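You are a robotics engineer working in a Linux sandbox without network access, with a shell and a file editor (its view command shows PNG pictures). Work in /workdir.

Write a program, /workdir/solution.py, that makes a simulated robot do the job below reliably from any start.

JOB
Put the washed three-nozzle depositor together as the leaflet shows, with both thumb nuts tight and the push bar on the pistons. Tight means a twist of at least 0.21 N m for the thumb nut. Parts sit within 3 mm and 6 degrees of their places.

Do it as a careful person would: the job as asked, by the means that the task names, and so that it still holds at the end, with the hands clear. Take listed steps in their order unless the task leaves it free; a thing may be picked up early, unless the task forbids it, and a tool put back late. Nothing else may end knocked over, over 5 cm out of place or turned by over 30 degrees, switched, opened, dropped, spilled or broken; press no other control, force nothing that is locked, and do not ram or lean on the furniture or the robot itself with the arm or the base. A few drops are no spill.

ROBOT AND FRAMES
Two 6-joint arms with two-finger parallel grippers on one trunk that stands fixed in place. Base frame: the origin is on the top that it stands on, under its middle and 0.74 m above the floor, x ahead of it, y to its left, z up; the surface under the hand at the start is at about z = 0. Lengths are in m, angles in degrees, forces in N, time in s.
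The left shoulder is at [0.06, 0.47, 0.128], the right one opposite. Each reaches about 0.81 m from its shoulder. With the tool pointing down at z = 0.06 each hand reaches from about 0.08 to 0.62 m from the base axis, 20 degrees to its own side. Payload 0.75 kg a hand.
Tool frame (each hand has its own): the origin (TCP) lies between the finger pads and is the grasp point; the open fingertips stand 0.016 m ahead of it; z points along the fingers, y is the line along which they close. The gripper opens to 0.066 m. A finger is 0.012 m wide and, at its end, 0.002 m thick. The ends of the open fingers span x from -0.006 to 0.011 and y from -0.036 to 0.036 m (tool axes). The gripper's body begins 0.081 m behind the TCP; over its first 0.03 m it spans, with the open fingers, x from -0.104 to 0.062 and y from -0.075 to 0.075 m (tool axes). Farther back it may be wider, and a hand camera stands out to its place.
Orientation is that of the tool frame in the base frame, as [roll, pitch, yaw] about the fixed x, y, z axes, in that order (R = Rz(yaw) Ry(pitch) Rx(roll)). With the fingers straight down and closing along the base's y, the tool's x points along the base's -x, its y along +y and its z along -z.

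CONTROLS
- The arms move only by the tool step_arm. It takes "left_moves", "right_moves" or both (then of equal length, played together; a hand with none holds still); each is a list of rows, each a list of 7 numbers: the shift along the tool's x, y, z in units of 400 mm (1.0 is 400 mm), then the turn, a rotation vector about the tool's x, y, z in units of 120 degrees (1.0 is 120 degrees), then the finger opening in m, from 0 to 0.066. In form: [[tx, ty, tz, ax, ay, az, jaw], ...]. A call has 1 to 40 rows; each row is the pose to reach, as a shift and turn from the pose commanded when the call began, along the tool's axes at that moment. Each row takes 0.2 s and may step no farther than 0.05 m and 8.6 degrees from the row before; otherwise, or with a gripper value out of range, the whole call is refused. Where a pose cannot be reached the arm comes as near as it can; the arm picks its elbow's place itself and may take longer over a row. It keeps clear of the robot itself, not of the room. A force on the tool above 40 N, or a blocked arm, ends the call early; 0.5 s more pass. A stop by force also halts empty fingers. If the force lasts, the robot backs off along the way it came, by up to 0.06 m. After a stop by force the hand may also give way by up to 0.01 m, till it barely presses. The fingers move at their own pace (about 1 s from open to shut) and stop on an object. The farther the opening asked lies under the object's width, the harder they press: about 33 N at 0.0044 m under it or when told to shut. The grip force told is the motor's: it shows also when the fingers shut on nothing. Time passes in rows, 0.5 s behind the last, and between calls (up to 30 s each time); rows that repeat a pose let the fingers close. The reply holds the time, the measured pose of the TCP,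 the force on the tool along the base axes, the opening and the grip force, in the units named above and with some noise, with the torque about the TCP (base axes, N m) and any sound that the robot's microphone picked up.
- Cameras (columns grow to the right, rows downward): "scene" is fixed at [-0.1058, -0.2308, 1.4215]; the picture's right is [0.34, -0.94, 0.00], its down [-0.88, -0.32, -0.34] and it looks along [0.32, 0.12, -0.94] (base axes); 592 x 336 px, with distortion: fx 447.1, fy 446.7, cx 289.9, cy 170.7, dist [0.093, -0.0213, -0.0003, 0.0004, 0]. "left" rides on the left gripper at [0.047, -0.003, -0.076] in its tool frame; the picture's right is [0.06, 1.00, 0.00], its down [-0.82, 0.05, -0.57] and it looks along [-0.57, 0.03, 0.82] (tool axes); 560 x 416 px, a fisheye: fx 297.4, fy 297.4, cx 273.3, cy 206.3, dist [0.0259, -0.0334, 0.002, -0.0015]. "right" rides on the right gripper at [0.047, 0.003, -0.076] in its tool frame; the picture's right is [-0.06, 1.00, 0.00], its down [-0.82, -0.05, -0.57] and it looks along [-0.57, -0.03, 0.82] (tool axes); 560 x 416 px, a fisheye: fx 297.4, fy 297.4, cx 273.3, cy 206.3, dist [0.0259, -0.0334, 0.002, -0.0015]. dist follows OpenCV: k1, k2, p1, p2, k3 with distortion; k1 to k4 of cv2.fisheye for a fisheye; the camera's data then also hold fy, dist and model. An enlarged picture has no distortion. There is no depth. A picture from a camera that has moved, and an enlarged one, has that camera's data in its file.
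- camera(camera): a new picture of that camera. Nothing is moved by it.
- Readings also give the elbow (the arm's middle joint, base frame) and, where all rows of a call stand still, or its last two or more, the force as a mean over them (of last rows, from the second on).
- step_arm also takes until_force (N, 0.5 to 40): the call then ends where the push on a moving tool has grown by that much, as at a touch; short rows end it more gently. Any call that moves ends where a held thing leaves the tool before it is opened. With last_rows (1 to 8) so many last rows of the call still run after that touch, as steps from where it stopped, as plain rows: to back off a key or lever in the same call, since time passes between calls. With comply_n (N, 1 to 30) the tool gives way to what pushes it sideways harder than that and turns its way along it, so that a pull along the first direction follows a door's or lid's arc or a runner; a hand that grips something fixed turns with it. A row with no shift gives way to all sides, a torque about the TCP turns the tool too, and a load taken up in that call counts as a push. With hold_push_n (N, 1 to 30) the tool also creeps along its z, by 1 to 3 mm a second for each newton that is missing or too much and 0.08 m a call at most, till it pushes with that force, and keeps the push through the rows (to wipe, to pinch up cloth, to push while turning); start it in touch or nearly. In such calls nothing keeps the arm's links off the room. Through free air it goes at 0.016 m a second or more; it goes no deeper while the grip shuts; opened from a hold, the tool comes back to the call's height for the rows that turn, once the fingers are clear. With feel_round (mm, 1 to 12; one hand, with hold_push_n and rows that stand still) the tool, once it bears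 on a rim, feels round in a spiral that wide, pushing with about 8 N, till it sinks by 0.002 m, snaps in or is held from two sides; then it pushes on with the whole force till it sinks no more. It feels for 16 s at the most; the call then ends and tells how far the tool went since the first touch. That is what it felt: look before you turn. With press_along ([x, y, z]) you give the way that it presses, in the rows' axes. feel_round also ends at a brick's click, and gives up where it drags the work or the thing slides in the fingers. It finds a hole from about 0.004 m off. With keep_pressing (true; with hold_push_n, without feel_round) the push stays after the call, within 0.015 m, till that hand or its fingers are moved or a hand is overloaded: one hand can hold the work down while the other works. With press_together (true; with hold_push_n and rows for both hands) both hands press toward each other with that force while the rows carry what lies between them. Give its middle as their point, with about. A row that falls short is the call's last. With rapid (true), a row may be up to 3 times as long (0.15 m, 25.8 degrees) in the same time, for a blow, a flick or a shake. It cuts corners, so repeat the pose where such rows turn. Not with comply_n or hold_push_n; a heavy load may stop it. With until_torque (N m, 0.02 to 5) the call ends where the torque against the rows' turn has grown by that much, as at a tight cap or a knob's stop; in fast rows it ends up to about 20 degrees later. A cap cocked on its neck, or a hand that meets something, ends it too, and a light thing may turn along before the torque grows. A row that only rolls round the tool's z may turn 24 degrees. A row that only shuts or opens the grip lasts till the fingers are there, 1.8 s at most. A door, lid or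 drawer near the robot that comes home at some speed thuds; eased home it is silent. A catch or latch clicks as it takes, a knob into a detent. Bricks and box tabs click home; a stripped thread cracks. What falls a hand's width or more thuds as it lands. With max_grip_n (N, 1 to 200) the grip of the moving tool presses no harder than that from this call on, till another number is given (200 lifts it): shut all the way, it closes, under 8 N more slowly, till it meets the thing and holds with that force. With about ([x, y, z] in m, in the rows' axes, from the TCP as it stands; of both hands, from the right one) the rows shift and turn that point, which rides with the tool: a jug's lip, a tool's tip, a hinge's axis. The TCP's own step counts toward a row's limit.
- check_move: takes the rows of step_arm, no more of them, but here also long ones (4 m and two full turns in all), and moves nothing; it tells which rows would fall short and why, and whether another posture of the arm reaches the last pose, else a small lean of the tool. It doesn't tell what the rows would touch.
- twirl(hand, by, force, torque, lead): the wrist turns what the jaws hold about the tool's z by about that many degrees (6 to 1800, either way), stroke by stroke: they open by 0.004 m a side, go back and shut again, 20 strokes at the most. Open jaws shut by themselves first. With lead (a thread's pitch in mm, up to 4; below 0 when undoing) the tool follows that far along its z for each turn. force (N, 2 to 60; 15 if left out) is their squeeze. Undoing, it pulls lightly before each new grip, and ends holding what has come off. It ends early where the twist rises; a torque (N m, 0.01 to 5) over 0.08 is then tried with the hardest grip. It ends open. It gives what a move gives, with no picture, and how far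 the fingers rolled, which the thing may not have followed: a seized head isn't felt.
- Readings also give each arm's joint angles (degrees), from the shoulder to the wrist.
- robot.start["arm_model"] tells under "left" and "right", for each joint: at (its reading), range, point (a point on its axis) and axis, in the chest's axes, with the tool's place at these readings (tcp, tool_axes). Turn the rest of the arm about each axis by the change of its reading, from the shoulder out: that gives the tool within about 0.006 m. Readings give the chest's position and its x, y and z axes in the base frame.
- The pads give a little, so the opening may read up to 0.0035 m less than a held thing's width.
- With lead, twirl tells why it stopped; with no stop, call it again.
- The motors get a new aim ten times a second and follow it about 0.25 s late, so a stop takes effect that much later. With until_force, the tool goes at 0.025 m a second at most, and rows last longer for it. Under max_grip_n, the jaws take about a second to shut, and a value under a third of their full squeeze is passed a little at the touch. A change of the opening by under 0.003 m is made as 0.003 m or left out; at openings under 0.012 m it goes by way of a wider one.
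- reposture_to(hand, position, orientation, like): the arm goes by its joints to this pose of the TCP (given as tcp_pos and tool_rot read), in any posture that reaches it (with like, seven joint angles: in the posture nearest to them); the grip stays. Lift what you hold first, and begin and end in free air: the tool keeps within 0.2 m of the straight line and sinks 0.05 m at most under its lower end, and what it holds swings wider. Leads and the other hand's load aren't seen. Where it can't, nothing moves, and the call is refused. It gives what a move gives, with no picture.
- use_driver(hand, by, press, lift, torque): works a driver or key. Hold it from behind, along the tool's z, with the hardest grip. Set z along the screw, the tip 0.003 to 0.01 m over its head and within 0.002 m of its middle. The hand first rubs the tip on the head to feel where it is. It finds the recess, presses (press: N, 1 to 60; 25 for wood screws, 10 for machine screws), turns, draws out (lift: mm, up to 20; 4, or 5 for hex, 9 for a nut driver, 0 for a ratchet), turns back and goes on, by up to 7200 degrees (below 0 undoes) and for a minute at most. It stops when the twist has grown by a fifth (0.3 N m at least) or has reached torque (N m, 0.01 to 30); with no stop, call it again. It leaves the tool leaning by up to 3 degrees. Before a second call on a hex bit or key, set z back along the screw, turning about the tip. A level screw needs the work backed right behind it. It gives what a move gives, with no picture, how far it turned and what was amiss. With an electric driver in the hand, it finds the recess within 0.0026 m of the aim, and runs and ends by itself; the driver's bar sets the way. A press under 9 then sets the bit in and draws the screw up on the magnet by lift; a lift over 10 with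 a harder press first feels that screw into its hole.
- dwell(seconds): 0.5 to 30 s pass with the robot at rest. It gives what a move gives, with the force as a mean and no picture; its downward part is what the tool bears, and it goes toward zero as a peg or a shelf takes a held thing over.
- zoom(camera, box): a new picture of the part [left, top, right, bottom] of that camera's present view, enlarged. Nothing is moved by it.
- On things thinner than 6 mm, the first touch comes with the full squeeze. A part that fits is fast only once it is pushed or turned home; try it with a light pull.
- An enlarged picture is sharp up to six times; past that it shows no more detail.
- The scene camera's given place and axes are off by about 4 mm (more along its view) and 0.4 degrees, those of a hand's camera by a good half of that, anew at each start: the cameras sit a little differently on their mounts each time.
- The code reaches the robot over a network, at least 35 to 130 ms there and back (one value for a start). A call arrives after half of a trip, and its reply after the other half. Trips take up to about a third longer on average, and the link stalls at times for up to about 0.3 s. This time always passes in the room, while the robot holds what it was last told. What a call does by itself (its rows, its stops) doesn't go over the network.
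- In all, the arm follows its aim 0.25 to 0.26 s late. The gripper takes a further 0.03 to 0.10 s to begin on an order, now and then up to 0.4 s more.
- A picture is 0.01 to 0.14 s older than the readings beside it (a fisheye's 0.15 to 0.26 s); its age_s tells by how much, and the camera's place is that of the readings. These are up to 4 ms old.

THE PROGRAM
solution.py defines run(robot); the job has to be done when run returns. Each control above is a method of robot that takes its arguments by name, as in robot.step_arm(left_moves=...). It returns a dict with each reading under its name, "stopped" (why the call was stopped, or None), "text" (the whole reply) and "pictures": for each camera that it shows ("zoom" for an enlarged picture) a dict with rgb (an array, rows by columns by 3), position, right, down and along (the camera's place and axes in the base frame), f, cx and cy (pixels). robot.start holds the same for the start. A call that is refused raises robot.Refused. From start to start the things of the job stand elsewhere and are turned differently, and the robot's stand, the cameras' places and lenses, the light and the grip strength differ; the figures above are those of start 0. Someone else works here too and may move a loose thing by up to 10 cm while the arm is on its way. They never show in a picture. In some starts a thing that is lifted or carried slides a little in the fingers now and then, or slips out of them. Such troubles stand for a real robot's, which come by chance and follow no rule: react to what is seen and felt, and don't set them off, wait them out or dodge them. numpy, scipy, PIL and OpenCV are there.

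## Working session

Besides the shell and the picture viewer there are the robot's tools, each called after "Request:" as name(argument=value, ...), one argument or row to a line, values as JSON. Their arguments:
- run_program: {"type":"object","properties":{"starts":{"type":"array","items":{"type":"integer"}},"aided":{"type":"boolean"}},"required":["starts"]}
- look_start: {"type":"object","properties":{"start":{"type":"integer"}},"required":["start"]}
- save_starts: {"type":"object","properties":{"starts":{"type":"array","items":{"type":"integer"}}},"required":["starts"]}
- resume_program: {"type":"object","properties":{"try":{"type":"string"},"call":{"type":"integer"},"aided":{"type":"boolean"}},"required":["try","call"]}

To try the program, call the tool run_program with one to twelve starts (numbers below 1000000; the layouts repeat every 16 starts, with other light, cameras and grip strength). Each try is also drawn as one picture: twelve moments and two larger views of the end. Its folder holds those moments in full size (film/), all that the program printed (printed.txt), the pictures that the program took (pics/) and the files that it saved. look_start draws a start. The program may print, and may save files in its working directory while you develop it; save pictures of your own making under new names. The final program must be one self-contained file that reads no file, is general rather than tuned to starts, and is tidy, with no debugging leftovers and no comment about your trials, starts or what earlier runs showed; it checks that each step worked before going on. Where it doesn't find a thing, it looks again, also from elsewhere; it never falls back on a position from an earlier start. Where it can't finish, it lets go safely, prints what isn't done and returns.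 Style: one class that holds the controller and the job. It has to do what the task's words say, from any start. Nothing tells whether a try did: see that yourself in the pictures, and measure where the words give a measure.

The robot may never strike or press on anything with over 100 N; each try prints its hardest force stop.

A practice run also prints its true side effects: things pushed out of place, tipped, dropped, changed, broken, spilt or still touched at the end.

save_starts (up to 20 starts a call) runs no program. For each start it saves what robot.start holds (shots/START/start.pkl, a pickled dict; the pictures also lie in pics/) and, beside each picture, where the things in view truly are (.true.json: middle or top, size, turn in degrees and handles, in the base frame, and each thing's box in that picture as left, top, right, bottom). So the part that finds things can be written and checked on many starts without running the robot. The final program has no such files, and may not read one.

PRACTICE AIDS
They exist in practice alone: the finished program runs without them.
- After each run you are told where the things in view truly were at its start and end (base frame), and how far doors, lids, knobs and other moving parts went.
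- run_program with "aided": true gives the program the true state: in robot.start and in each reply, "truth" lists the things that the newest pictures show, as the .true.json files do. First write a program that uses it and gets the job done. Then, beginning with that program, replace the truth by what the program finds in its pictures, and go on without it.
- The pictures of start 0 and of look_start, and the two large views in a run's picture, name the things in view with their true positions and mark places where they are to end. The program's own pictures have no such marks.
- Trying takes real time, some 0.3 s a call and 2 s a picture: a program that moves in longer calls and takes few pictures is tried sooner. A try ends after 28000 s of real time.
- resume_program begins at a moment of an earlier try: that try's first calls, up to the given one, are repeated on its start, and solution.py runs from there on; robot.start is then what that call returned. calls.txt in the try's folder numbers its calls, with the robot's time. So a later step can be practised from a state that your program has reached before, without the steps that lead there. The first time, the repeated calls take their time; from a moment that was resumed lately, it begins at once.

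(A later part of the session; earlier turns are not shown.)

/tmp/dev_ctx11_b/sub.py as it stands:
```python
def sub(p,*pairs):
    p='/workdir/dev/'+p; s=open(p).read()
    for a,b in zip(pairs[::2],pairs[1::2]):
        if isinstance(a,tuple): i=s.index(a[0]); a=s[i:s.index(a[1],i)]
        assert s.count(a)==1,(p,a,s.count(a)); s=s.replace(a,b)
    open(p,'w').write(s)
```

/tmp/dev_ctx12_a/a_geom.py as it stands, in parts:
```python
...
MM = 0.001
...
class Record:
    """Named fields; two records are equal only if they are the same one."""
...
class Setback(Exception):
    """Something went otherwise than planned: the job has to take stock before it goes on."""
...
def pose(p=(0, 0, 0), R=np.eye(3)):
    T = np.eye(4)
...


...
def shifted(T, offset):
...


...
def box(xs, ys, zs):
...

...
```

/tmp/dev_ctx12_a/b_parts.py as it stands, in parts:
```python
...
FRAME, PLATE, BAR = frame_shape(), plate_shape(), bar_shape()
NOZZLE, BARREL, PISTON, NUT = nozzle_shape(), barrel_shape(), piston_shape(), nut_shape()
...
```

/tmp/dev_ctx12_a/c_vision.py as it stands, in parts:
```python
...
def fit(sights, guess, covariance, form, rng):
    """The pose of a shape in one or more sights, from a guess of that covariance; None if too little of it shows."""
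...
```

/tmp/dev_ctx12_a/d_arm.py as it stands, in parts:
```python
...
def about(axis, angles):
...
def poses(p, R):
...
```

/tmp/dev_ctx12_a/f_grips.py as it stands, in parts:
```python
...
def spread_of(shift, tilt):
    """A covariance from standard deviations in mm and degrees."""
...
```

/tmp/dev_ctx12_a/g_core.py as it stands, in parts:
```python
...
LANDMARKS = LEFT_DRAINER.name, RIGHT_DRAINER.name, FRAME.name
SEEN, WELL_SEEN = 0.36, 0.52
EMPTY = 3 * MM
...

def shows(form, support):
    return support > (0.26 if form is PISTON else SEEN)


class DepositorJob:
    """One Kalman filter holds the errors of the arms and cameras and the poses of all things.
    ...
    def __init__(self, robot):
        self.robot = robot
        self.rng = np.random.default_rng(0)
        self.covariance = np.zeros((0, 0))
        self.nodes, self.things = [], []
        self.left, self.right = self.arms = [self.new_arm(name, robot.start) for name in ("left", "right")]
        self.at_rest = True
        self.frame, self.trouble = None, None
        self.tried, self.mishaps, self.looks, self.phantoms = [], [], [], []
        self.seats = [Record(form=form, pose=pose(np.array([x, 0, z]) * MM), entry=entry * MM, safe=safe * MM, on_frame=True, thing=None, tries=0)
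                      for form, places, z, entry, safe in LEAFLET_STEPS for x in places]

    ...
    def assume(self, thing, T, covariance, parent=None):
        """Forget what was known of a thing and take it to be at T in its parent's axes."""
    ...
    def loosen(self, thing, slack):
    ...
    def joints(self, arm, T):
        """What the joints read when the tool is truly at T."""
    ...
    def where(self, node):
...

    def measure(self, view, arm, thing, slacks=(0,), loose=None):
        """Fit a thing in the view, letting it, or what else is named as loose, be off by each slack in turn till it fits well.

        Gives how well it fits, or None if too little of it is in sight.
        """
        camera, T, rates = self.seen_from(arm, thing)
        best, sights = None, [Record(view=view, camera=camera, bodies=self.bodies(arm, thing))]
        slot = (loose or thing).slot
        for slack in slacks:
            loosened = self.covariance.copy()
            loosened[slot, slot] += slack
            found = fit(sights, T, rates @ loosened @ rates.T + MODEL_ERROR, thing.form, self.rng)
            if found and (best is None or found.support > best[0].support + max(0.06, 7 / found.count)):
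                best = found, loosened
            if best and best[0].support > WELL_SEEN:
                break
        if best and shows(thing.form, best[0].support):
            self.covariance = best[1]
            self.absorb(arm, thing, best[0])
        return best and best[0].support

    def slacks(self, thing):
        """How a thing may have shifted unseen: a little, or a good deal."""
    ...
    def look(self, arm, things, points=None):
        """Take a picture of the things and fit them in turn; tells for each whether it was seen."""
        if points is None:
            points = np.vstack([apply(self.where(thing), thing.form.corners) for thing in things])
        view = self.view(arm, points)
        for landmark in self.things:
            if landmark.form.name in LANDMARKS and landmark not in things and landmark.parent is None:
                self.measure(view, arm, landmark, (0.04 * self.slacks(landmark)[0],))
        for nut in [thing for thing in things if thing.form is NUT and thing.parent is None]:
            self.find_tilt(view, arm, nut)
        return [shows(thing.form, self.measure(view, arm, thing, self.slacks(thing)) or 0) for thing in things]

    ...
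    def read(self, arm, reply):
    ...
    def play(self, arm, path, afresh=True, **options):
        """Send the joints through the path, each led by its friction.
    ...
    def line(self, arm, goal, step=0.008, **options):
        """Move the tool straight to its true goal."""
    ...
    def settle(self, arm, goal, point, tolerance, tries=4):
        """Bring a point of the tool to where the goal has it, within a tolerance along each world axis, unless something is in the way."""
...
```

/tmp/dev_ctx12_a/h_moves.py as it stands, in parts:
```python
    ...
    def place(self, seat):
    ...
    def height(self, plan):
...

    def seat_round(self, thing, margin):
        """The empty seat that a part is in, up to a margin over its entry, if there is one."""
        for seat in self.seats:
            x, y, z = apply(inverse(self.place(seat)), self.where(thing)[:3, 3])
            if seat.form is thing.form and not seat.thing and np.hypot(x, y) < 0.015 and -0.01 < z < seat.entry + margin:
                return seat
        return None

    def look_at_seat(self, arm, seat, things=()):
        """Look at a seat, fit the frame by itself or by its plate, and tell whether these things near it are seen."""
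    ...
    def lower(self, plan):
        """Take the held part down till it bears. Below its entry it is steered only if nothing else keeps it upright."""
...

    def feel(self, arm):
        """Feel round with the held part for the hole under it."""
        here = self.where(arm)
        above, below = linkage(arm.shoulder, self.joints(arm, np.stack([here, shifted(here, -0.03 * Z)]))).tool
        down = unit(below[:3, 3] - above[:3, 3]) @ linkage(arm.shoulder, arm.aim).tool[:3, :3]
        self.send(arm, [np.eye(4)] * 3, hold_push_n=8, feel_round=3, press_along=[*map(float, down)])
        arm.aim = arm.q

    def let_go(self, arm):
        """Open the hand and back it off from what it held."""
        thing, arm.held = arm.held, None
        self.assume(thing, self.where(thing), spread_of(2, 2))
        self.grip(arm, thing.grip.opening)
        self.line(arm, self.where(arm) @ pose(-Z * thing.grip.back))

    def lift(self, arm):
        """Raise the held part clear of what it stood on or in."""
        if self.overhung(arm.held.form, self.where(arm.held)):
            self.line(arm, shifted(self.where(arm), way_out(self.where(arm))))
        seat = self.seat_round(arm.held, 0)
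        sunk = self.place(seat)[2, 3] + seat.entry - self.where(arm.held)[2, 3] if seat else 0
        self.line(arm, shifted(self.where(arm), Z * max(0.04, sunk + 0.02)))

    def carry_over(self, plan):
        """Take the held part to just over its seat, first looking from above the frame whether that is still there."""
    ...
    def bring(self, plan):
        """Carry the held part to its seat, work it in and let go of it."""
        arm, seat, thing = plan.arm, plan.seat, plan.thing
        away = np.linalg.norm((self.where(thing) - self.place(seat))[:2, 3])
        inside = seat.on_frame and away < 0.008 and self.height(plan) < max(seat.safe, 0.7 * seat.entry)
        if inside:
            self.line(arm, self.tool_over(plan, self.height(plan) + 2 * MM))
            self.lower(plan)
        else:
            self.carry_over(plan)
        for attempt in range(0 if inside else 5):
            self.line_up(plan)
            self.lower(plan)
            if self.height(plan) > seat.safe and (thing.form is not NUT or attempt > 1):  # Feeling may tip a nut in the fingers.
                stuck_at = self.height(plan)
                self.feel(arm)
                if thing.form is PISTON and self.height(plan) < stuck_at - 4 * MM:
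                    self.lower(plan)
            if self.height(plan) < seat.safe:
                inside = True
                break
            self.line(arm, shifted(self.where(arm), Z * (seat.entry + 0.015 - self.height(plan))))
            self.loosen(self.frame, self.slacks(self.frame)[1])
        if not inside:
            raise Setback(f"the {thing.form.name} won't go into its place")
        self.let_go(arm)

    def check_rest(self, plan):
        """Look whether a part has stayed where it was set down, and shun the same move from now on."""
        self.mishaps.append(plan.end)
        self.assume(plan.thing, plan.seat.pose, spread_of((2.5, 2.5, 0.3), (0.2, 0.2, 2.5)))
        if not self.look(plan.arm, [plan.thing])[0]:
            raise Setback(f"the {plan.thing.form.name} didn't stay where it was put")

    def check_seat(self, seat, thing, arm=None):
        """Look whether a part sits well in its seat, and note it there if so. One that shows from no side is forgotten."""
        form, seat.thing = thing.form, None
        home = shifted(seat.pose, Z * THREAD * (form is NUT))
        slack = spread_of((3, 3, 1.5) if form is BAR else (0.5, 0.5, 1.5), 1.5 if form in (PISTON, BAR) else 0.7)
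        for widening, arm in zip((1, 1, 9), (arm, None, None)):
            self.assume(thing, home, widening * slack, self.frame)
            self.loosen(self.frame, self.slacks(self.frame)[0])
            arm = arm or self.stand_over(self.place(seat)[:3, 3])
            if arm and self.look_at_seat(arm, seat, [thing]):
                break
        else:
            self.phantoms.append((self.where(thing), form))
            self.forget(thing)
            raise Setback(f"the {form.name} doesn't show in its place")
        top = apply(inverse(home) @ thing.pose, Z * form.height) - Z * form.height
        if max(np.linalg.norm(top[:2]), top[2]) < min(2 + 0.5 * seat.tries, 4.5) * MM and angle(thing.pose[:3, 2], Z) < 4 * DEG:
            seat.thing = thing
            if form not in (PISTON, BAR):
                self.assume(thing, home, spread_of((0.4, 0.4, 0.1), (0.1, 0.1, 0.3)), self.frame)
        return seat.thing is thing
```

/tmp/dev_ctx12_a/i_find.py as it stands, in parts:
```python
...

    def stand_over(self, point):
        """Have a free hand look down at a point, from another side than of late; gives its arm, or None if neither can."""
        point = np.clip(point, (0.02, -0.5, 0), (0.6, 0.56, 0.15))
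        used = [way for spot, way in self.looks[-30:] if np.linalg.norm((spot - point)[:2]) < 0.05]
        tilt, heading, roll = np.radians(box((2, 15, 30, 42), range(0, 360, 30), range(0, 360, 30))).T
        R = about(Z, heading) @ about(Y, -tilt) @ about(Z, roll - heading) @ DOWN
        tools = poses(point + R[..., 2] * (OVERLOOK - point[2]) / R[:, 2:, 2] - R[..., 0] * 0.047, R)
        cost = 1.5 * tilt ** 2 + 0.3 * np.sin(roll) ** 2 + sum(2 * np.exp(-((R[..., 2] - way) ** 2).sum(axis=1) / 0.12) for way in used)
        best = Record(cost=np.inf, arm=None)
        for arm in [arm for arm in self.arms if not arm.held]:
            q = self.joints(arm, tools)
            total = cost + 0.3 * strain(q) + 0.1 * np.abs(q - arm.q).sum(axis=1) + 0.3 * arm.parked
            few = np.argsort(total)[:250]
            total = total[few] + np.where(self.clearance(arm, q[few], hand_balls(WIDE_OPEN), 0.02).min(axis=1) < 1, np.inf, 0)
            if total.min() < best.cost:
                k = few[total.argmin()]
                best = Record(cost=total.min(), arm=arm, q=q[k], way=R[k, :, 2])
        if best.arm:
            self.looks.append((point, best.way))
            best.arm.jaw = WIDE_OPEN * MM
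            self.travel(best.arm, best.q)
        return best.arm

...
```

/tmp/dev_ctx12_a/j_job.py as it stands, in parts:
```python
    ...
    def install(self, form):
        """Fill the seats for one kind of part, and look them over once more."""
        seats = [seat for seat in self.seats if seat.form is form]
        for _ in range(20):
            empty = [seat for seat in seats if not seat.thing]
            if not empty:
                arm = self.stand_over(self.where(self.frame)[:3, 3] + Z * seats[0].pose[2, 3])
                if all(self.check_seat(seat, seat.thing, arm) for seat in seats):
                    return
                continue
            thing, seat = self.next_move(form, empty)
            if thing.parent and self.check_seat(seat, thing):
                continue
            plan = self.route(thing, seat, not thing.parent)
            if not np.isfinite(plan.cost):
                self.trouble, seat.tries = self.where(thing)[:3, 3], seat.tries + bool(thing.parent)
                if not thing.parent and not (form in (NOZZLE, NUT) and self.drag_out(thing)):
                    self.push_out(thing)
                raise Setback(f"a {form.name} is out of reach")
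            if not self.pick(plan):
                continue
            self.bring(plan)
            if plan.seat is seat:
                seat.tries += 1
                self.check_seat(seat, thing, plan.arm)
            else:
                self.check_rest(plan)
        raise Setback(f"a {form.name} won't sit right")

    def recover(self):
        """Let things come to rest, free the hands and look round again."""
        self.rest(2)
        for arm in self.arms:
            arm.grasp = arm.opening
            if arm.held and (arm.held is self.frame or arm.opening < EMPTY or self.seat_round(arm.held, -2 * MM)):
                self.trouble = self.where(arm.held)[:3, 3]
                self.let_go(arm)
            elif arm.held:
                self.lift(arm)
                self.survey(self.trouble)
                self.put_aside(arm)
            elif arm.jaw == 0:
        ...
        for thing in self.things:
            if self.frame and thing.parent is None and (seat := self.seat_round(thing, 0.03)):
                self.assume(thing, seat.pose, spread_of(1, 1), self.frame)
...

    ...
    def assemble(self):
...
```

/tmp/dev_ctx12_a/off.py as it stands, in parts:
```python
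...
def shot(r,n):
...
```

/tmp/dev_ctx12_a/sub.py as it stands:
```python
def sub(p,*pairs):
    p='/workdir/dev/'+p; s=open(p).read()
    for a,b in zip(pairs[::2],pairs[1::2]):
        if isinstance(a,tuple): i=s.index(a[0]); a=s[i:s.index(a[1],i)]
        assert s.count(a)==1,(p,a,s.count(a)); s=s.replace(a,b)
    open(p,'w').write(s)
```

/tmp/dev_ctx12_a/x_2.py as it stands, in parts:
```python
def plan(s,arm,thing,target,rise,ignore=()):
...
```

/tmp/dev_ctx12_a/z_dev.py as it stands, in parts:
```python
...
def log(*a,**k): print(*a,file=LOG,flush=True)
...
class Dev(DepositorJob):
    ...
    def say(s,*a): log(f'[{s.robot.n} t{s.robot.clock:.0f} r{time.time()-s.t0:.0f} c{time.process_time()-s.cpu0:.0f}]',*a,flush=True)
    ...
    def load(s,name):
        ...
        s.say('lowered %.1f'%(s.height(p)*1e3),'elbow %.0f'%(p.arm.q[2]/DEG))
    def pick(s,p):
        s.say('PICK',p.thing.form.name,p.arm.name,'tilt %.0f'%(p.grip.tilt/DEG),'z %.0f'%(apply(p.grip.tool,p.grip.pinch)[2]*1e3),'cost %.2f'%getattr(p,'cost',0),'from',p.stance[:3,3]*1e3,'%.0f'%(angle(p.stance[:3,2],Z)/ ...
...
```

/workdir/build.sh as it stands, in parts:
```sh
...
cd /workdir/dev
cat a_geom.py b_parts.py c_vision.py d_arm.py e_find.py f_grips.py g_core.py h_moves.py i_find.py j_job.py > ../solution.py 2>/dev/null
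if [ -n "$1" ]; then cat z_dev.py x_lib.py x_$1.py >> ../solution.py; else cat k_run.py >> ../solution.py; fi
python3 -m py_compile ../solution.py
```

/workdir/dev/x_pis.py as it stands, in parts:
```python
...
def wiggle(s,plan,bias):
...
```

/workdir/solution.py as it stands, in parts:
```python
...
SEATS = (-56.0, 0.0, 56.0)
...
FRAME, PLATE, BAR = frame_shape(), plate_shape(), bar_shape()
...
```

```bash
cd /workdir && python3 - <<'E'
exec(open('dev/sub.py').read())
sub('g_core.py',
'''def shows(form, support):
    return support > (0.26 if form is PISTON else SEEN)


''','',
'''    def measure(self, view''','''    def shows(self, thing, support):
        """Whether a fit is good enough. A loose piston's edges are faint, while an empty barrel looks much like a seated one."""
        if thing.form is PISTON:
            return support > (WELL_SEEN if thing.parent is self.frame else FAINTLY_SEEN)
        return support > SEEN

    def measure(self, view''',
'SEEN, WELL_SEEN = 0.36, 0.52','FAINTLY_SEEN, SEEN, WELL_SEEN = 0.26, 0.36, 0.52',
'best and shows(thing.form, best','best and self.shows(thing, best',
'return [shows(thing.form, self','return [self.shows(thing, self')
sub('i_find.py','def stand_over(self, point):','def stand_over(self, point, aslant=False):',
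'box((2, 15, 30, 42), range(0, 360, 30)','box((30, 42) if aslant else (2, 15, 30, 42), range(0, 360, 30)')
sub('j_job.py','Z * seats[0].pose[2, 3])','Z * seats[0].pose[2, 3], form is PISTON)',
'self.seat_round(arm.held, -2 * MM)','self.seat_round(arm.held, 0.75)',
'self.seat_round(thing, 0.03)','self.seat_round(thing, 1, 0.03)')
sub('h_moves.py','self.stand_over(self.place(seat)[:3, 3])','self.stand_over(self.place(seat)[:3, 3], form is PISTON)',
'''    def seat_round(self, thing, margin):
        """The empty seat that a part is in, up to a margin over its entry, if there is one."""''',
'''    def seat_round(self, thing, share=1.0, margin=0.0):
        """The empty seat that a part is in, up to a share of its entry's height and a margin, if there is one."""''',
'< z < seat.entry + margin','< z < share * seat.entry + margin',
'self.seat_round(arm.held, 0)','self.seat_round(arm.held)',
('    def feel(self','    def let_go'),'''    def wiggle(self, arm, radius):
        """Circle the hand twice while it keeps up its push."""
        here, angles = self.where(arm), np.linspace(0, 4 * np.pi, 17)
        radii = radius * np.minimum(angles, angles[::-1]).clip(max=1.5) / 1.5
        path = self.joints(arm, poses(here[:3, 3] + about(Z, angles)[..., 0] * radii[:, None], here[:3, :3]))
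        self.play(arm, path[1:] + arm.q - path[0], afresh=False)

    def work_in(self, plan, patience=3):
        """Lower the held part, wiggling it where it stalls; tells whether it is in. A piston's seal takes a firmer push."""
        self.lower(plan)
        idle = 0
        while (stalled_at := self.height(plan)) > plan.seat.safe:
            if idle == patience:
                return False
            self.wiggle(plan.arm, (2 + idle) * MM)
            if self.height(plan) < stalled_at - 3 * MM or plan.thing.form is PISTON and stalled_at < plan.seat.entry - 5 * MM:
                self.lower(plan)
            idle = (idle + 1) * (self.height(plan) > stalled_at - 3 * MM)
        return True

''',
'''        """Open the hand and back it off from what it held."""
        thing, arm.held = arm.held, None
''','''        """Ease the push, open the hand and back it off from what it held."""
        thing, arm.held = arm.held, None
        self.play(arm, [arm.q])
''',
'''    def lift(self''','''    def rise(self, arm, by):
        goal = shifted(self.where(arm), Z * by)
        if not self.line(arm, goal):
            self.settle(arm, goal, np.zeros(3), 8 * MM, 2)

    def lift(self''',
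'self.line(arm, shifted(self.where(arm), Z * max(0.04, sunk + 0.02)))','self.rise(arm, max(0.04, sunk + 0.02))',
("        inside = seat.on_frame and away","    def check_rest"),'''        if seat.on_frame and away < 0.008 and self.height(plan) < max(seat.safe, 0.7 * seat.entry):
            self.line(arm, self.tool_over(plan, self.height(plan) + 2 * MM))
            self.work_in(plan)
            return self.let_go(arm)
        self.carry_over(plan)
        for attempt in range(5):
            self.line_up(plan)
            if self.work_in(plan, 0 if thing.form is NUT and attempt < 2 else 3):  # Wiggling may tip a nut in the fingers.
                return self.let_go(arm)
            self.rise(arm, seat.entry + 0.015 - self.height(plan))
            self.loosen(self.frame, self.slacks(self.frame)[1])
        raise Setback(f"the {thing.form.name} won't go into its place")

''')
sub('z_dev.py',"    def pick(s,p):","""    def wiggle(s,arm,r):
        z=s.where(arm)[2,3]; super().wiggle(arm,r); s.say('wiggled %.1f'%((z-s.where(arm)[2,3])*1e3))
    def pick(s,p):""")
E
cat > dev/ins.py <<'E'
# python3 dev/ins.py GLOB : per part, grip tilt and the heights at which each lowering ended (w = wiggle and how far it sank, b = injected bias)
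import sys,glob,re,collections
out=collections.defaultdict(list)
for r in sorted(glob.glob('/workdir/runs/'+sys.argv[1])):
    for blk in re.split(r'(?=PICK )',open(r+'/log.txt').read())[1:]:
        h=blk.split('\n')[0]; m=re.match(r'PICK (.*?) (left|right) tilt (-?\d+)',h)
        ev=re.findall(r'(lowered|wiggled|bias) (-?[\d.]+)|(SEAT False|SETBACK)',blk)
        if 'TABLE' in h or not ev: continue
        out[m[1]].append((r.split('start')[1],m[3],' '.join(k[0].strip('l')+'%d'%round(float(a)) if k else 'X' if 'SEAT' in c else 'SB' for k,a,c in ev)))
for k,v in out.items():
    plain=lambda e:re.fullmatch(r'(b\d )?\S+',e)
    print(k,len(v),'plain:',dict(collections.Counter(e.split()[-1] for _,_,e in v if plain(e)).most_common()),'|','; '.join(f'{s}/{t}: {e}' for s,t,e in v if not plain(e)))
E
cat > dev/x_bias.py <<'E'
class Dev(Dev):
    bias=np.zeros(3)
    def tool_over(s,plan,h): return shifted(super().tool_over(plan,h),s.bias*(h>plan.seat.entry-0.015))
    def line_up(s,plan):
        if plan.seat.on_frame and not getattr(plan.seat,'done',0):
            plan.seat.done=1; s.r2=getattr(s,'r2',None) or np.random.default_rng(int(os.getcwd()[-2:]))
            a=s.r2.uniform(0,6.3); size=s.r2.uniform(1.5,3.5)*(0.7 if plan.thing.form is NUT else 1); s.bias=size*MM*np.array([np.cos(a),np.sin(a),0]); s.say('bias %.1f'%size)
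        try: super().line_up(plan)
        except Exception: s.bias=np.zeros(3); raise
    def work_in(s,plan,patience=3):
        try: return super().work_in(plan,3)
        finally: s.bias=np.zeros(3)
def main(s): s.assemble()
E
./build.sh bias; grep -n "PISTON, SEATS" dev/g_core.py
```

```text
19:                 (PISTON, SEATS, 76, 74, 20), (BAR, (0,), 190, 19, 10)]
```

```bash
cd /workdir && python3 dev/ins.py '04[79]_*' | cut -c1-330; cat > /tmp/ss2.py <<'E'
exec(open('/workdir/dev/off.py').read())
rng=np.random.default_rng(0); out=[]
for name,full,_,_,ang,r,n,x in pickle.load(open('/tmp/seatstat.pkl','rb'))[::2]:
    if ang<15: continue
    d=shot(r,n); fr=[T for T,f in d['items'] if f is FRAME][0]; home=fr@pose(np.array([x,0,76])*MM)
    sights=[Record(view=d['view'],camera=d['cam'],bodies=[(B,f.solids) for B,f in d['items'] if not(f is PISTON and np.linalg.norm((B-home)[:3,3])<.01)])]
    base=spread_of((.5,.5,1.5),1.5)+spread_of(.4,.2); sl=spread_of((.1,.1,.3),.7)
    for dz in ((0,6,12,25,50) if full else (0,)):
        T=shifted(home,-Z*dz*MM); b=None
        for k,S in enumerate((.25*sl,4*sl,36*sl,4*sl+spread_of((0,0,30),0))):
            f=fit(sights,T,base+S,PISTON,rng)
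            if f and (b is None or f.support>b.support+max(.06,7/f.count)): b=f
            if b and b.support>WELL_SEEN: break
        if b: out.append((full,dz,b.support,(b.pose-home)[2,3]*1e3,ang))
o=np.array(out,float)
for full,dz in sorted({(a,b) for a,b in o[:,:2]}):
    v=o[(o[:,0]==full)&(o[:,1]==dz)]; ok=v[:,2]>.52
    print(full,dz,len(v),'shown',ok.sum(),'right',(ok&(abs(v[:,3])<3)).sum(),'taken for home',(ok&(v[:,3]+dz<2.5)).sum(),np.sort(v[:,2])[-4:])
E
time python3 /tmp/ss2.py
```

```text
nozzle 49 plain: {'1': 17, '0': 13, '2': 6, '3': 3, '-1': 2, 'SB': 1, '5': 1, '4': 1, '6': 1} | 63/15: 1 X; 65/15: 1 X; 69/15: 0 X; 76/15: 2 X
barrel 49 plain: {'0': 17, '1': 12, '-1': 8, '2': 5, '3': 3, '14': 1, '16': 1} | 63/60: -1 X SB; 71/60: SB 10
clamp plate 16 plain: {'0': 7, '1': 3, '-1': 2, '7': 2, '2': 1, '8': 1} | 
thumb nut 32 plain: {'8': 13, '7': 11, '6': 1, '9': 1} | 62/0: 21 8; 62/0: 21 20 7; 64/0: 20 7; 68/0: 21 8; 76/0: 21 7; 76/0: 20 21 21
piston 54 plain: {'0': 10, '1': 10, '2': 1, '-3': 1, '-1': 1} | 62/-30: SB 25; 62/-15: 63 -1 X X; 62/-15: 64 0; 64/45: 65 -2; 65/-30: 63 -1; 66/-30: 64 -1 X; 62/-45: b0 b1 b2 b2 b2 -1; 62/-30: b0 b1 b2 b2 b2 0; 62/-15: b0 b1 b2 b2 b2 1; 64/45: b0 b1 b2 b2 b2 2; 64/45: b0 b1 b2 b2 b2 1; 64/-15: b0 b1 b2 b2 b2 -4; 65/-30: b0 b1 b2
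push bar 17 plain: {'0': 8, '2': 4, '1': 3, '3': 1} | 66/-20: 2 X X
0.0 0.0 76 shown 0 right 0 taken for home 0 [0.26 0.3  0.35 0.37]
1.0 0.0 115 shown 115 right 115 taken for home 115 [0.88 0.88 0.89 0.9 ]
1.0 6.0 115 shown 115 right 75 taken for home 23 [0.85 0.85 0.87 0.87]
1.0 12.0 115 shown 113 right 24 taken for home 11 [0.83 0.83 0.84 0.84]
1.0 25.0 115 shown 100 right 91 taken for home 3 [0.88 0.88 0.89 0.89]
1.0 50.0 111 shown 47 right 15 taken for home 1 [0.74 0.82 0.84 0.87]
real	0m24.357s
user	0m24.112s
sys	0m0.297s
```

```bash
cd /workdir && cat > /tmp/ss3.py <<'E'
exec(open('/workdir/dev/off.py').read())
rng=np.random.default_rng(0); out=[]; t0=time.process_time()
for name,full,_,_,ang,r,n,x in pickle.load(open('/tmp/seatstat.pkl','rb')):
    d=shot(r,n); fr=[T for T,f in d['items'] if f is FRAME][0]; home=fr@pose(np.array([x,0,76])*MM)
    sights=[Record(view=d['view'],camera=d['cam'],bodies=[(B,f.solids) for B,f in d['items'] if not(f is PISTON and np.linalg.norm((B-home)[:3,3])<.01)])]
    ph=rng.uniform(0,4)
    fs=[fit(sights,shifted(home,Z*(dz+ph)*MM),spread_of((1,1,2),2),PISTON,rng) for dz in (range(-32,48,4) if full else range(-2,66,4))]; fs=[f for f in fs if f]
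    b=max(fs,key=lambda f:f.support); far=[f.support for f in fs if abs((f.pose-home)[2,3])>.0035]
    out.append((full,b.support,(b.pose-home)[2,3]*1e3,ang,b.support-max(far),b.count))
    if full and abs(out[-1][2])>3: print(r,n,np.array(out[-1]))
o=np.array(out,float); print((time.process_time()-t0)/len(o))
v=o[o[:,0]==1]; print('full',len(v),np.percentile(v[:,2],[0,2,10,50,90,98,100]),np.percentile(v[:,4],[2,10,50]))
for lo,hi in((0,10),(10,15),(15,90)):
    v=o[(o[:,0]==0)&(o[:,3]>=lo)&(o[:,3]<hi)]; print('empty',lo,len(v),np.sort(v[:,1])[-6:])
E
time python3 /tmp/ss3.py
```

```text
034_start35 750 [ 1.    0.81  3.22 42.16  0.04 55.  ]
034_start48 838 [ 1.    0.86 -6.61 17.36  0.   24.  ]
034_start49 797 [ 1.    0.75 -4.26 26.79  0.   29.  ]
034_start49 797 [ 1.    0.76 -3.49 18.6   0.01 29.  ]
047_start62 732 [  1.     0.61 -15.07  32.56   0.    10.  ]
047_start62 769 [ 1.    0.87 -4.93 40.68  0.   34.  ]
047_start63 800 [ 1.    0.79 -3.29 40.37  0.02 57.  ]
047_start63 801 [ 1.    0.82 -3.45 40.34  0.07 48.  ]
047_start64 884 [ 1.    0.79 -4.12 42.11  0.   58.  ]
049_start64 1181 [ 1.    0.85 -3.88 41.49  0.   51.  ]
049_start65 1112 [ 1.    0.71 -4.83 48.7   0.   63.  ]
049_start71 1154 [ 1.    0.8  -3.86 42.1   0.   66.  ]
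049_start71 1155 [ 1.    0.79 -6.54 42.07  0.   59.  ]
049_start73 1108 [ 1.    0.66  3.45 14.4   0.04 37.  ]
049_start76 974 [ 1.    0.79  3.09 28.7   0.04 26.  ]
049_start76 1017 [ 1.    0.84 34.68 55.04  0.   14.  ]
0.2495916415801217
full 258 [-15.07  -4.24  -2.39  -0.31   1.23   2.83  34.68] [0.   0.03 0.11]
empty 0 60 [0.73 0.74 0.75 0.75 0.76 0.77]
empty 10 23 [0.39 0.4  0.41 0.42 0.44 0.47]
empty 15 151 [0.59 0.59 0.62 0.63 0.76 0.83]
real	2m3.649s
user	2m3.427s
sys	0m0.308s
```

```bash
cd /workdir && sed -i 's/key=lambda f:f.support)/key=lambda f:(f.support-SEEN)*f.count)/; s/np.sort(v\[:,1\])\[-6:\])/v[np.argsort(v[:,1])[-8:]][:,[1,2,5]].T)/; s/^    d=shot(r,n); fr/    if ang<15: continue\n    d=shot(r,n); fr/; s/((0,10),(10,15),(15,90))/((15,90),)/' /tmp/ss3.py && time python3 /tmp/ss3.py
```

```text
034_start33 777 [ 1.    0.62 52.66 41.3  -0.06 74.  ]
034_start35 749 [ 1.    0.8   3.5  42.14  0.   55.  ]
034_start35 750 [ 1.    0.83  4.19 47.81  0.   50.  ]
034_start48 838 [ 1.    0.85 -4.1  23.29  0.   27.  ]
034_start48 838 [ 1.    0.88 -5.81 17.36  0.   24.  ]
034_start49 797 [ 1.    0.74 -3.44 26.79  0.02 29.  ]
034_start49 797 [ 1.    0.82 -4.99 18.6   0.   30.  ]
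034_start49 800 [ 1.    0.76 -3.57 46.72  0.   20.  ]
047_start62 732 [  1.     0.64 -19.36  32.56   0.    10.  ]
047_start62 751 [ 1.    0.9  -3.03 20.91  0.08 39.  ]
047_start62 754 [ 1.    0.74 -3.84 28.01  0.   26.  ]
047_start62 769 [ 1.    0.87 -4.8  40.68  0.   34.  ]
047_start64 883 [ 1.    0.77 -3.24 42.12  0.   59.  ]
047_start64 884 [ 1.    0.78 -4.33 42.11  0.   57.  ]
049_start64 1181 [ 1.    0.84 -3.4  41.49  0.01 51.  ]
049_start64 1182 [ 1.    0.85 -3.21 41.48  0.04 54.  ]
049_start65 1112 [ 1.    0.7  -4.18 48.7   0.   63.  ]
049_start71 1153 [ 1.    0.8  -5.47 43.13  0.   57.  ]
049_start71 1155 [ 1.    0.79 -3.76 42.07  0.   60.  ]
049_start76 1017 [ 1.    0.83 42.59 55.04 -0.01 15.  ]
049_start76 1172 [ 1.    0.78 -3.29 30.27  0.04 43.  ]
0.21913653079895562
full 231 [-19.36  -4.52  -2.44  -0.36   1.12   2.84  52.66] [0.   0.01 0.1 ]
empty 15 151 [[ 0.58  0.59  0.6   0.6   0.62  0.63  0.79  0.8 ]
 [53.57 63.21 63.19 50.44 62.93 53.26 28.74 31.86]
 [21.   36.   33.   19.   33.   18.   32.   33.  ]]
real	1m24.457s
user	1m23.709s
sys	0m0.879s
```

```bash
cd /workdir && sed -i 's/((0,6,12,25,50) if full else (0,))/((-15,0,12,25) if full else (-28,))/; s/base=spread_of((.5,.5,1.5),1.5)/base=spread_of((.5,.5,16),1.5)/; s/,4\*sl+spread_of((0,0,30),0))/)/' /tmp/ss2.py && python3 /tmp/ss2.py
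```

```text
0.0 -28.0 76 shown 1 right 0 taken for home 0 [0.46 0.47 0.47 0.53]
1.0 -15.0 115 shown 112 right 106 taken for home 112 [0.88 0.88 0.9  0.91]
1.0 0.0 115 shown 115 right 113 taken for home 114 [0.89 0.89 0.9  0.91]
1.0 12.0 115 shown 113 right 110 taken for home 0 [0.88 0.9  0.9  0.9 ]
1.0 25.0 114 shown 107 right 93 taken for home 1 [0.89 0.9  0.9  0.9 ]
```

```bash
cd /workdir && python3 - <<'E'
exec(open('dev/sub.py').read())
sub('g_core.py','(PISTON, SEATS, 76, 74, 20), (BAR, (0,), 190, 19, 10)','(PISTON, SEATS, 76, 74, 7), (BAR, (0,), 190, 19, 5)')
sub('h_moves.py',
("        for widening, arm in zip","        else:\n            self.phantoms"),'''        guesses = [(home, slack), (home, slack), (home, 9 * slack)]
        if form is PISTON:  # Its seal holds it at any depth.
            guesses[2:] = [(shifted(home, Z * 0.025), slack + spread_of((0, 0, 16), 0))] * 2
        for guess, arm in itertools.zip_longest(guesses, [arm]):
            self.assume(thing, *guess, self.frame)
            self.loosen(self.frame, self.slacks(self.frame)[0])
            arm = arm or self.stand_over(self.place(seat)[:3, 3], form is PISTON)
            if arm and self.look_at_seat(arm, seat, [thing]):
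                break
''',
"A piston's seal takes a firmer push.","The pistons' seals take a firmer push.",
"plan.thing.form is PISTON and stalled_at","plan.thing.form in (PISTON, BAR) and stalled_at")
E
./build.sh bias; awk 'length>150' solution.py | head -3 | cut -c1-80
```

```text
        net, telling, whole = np.array([[coverage(sight, each, form, T[k:k + 1])
SHAPES={'depositor frame':FRAME,'depositor nozzle':NOZZLE,'depositor barrel':BAR
                log(f'  [{s.n}] {name}:',' | '.join(l for l in out['text'].split
```

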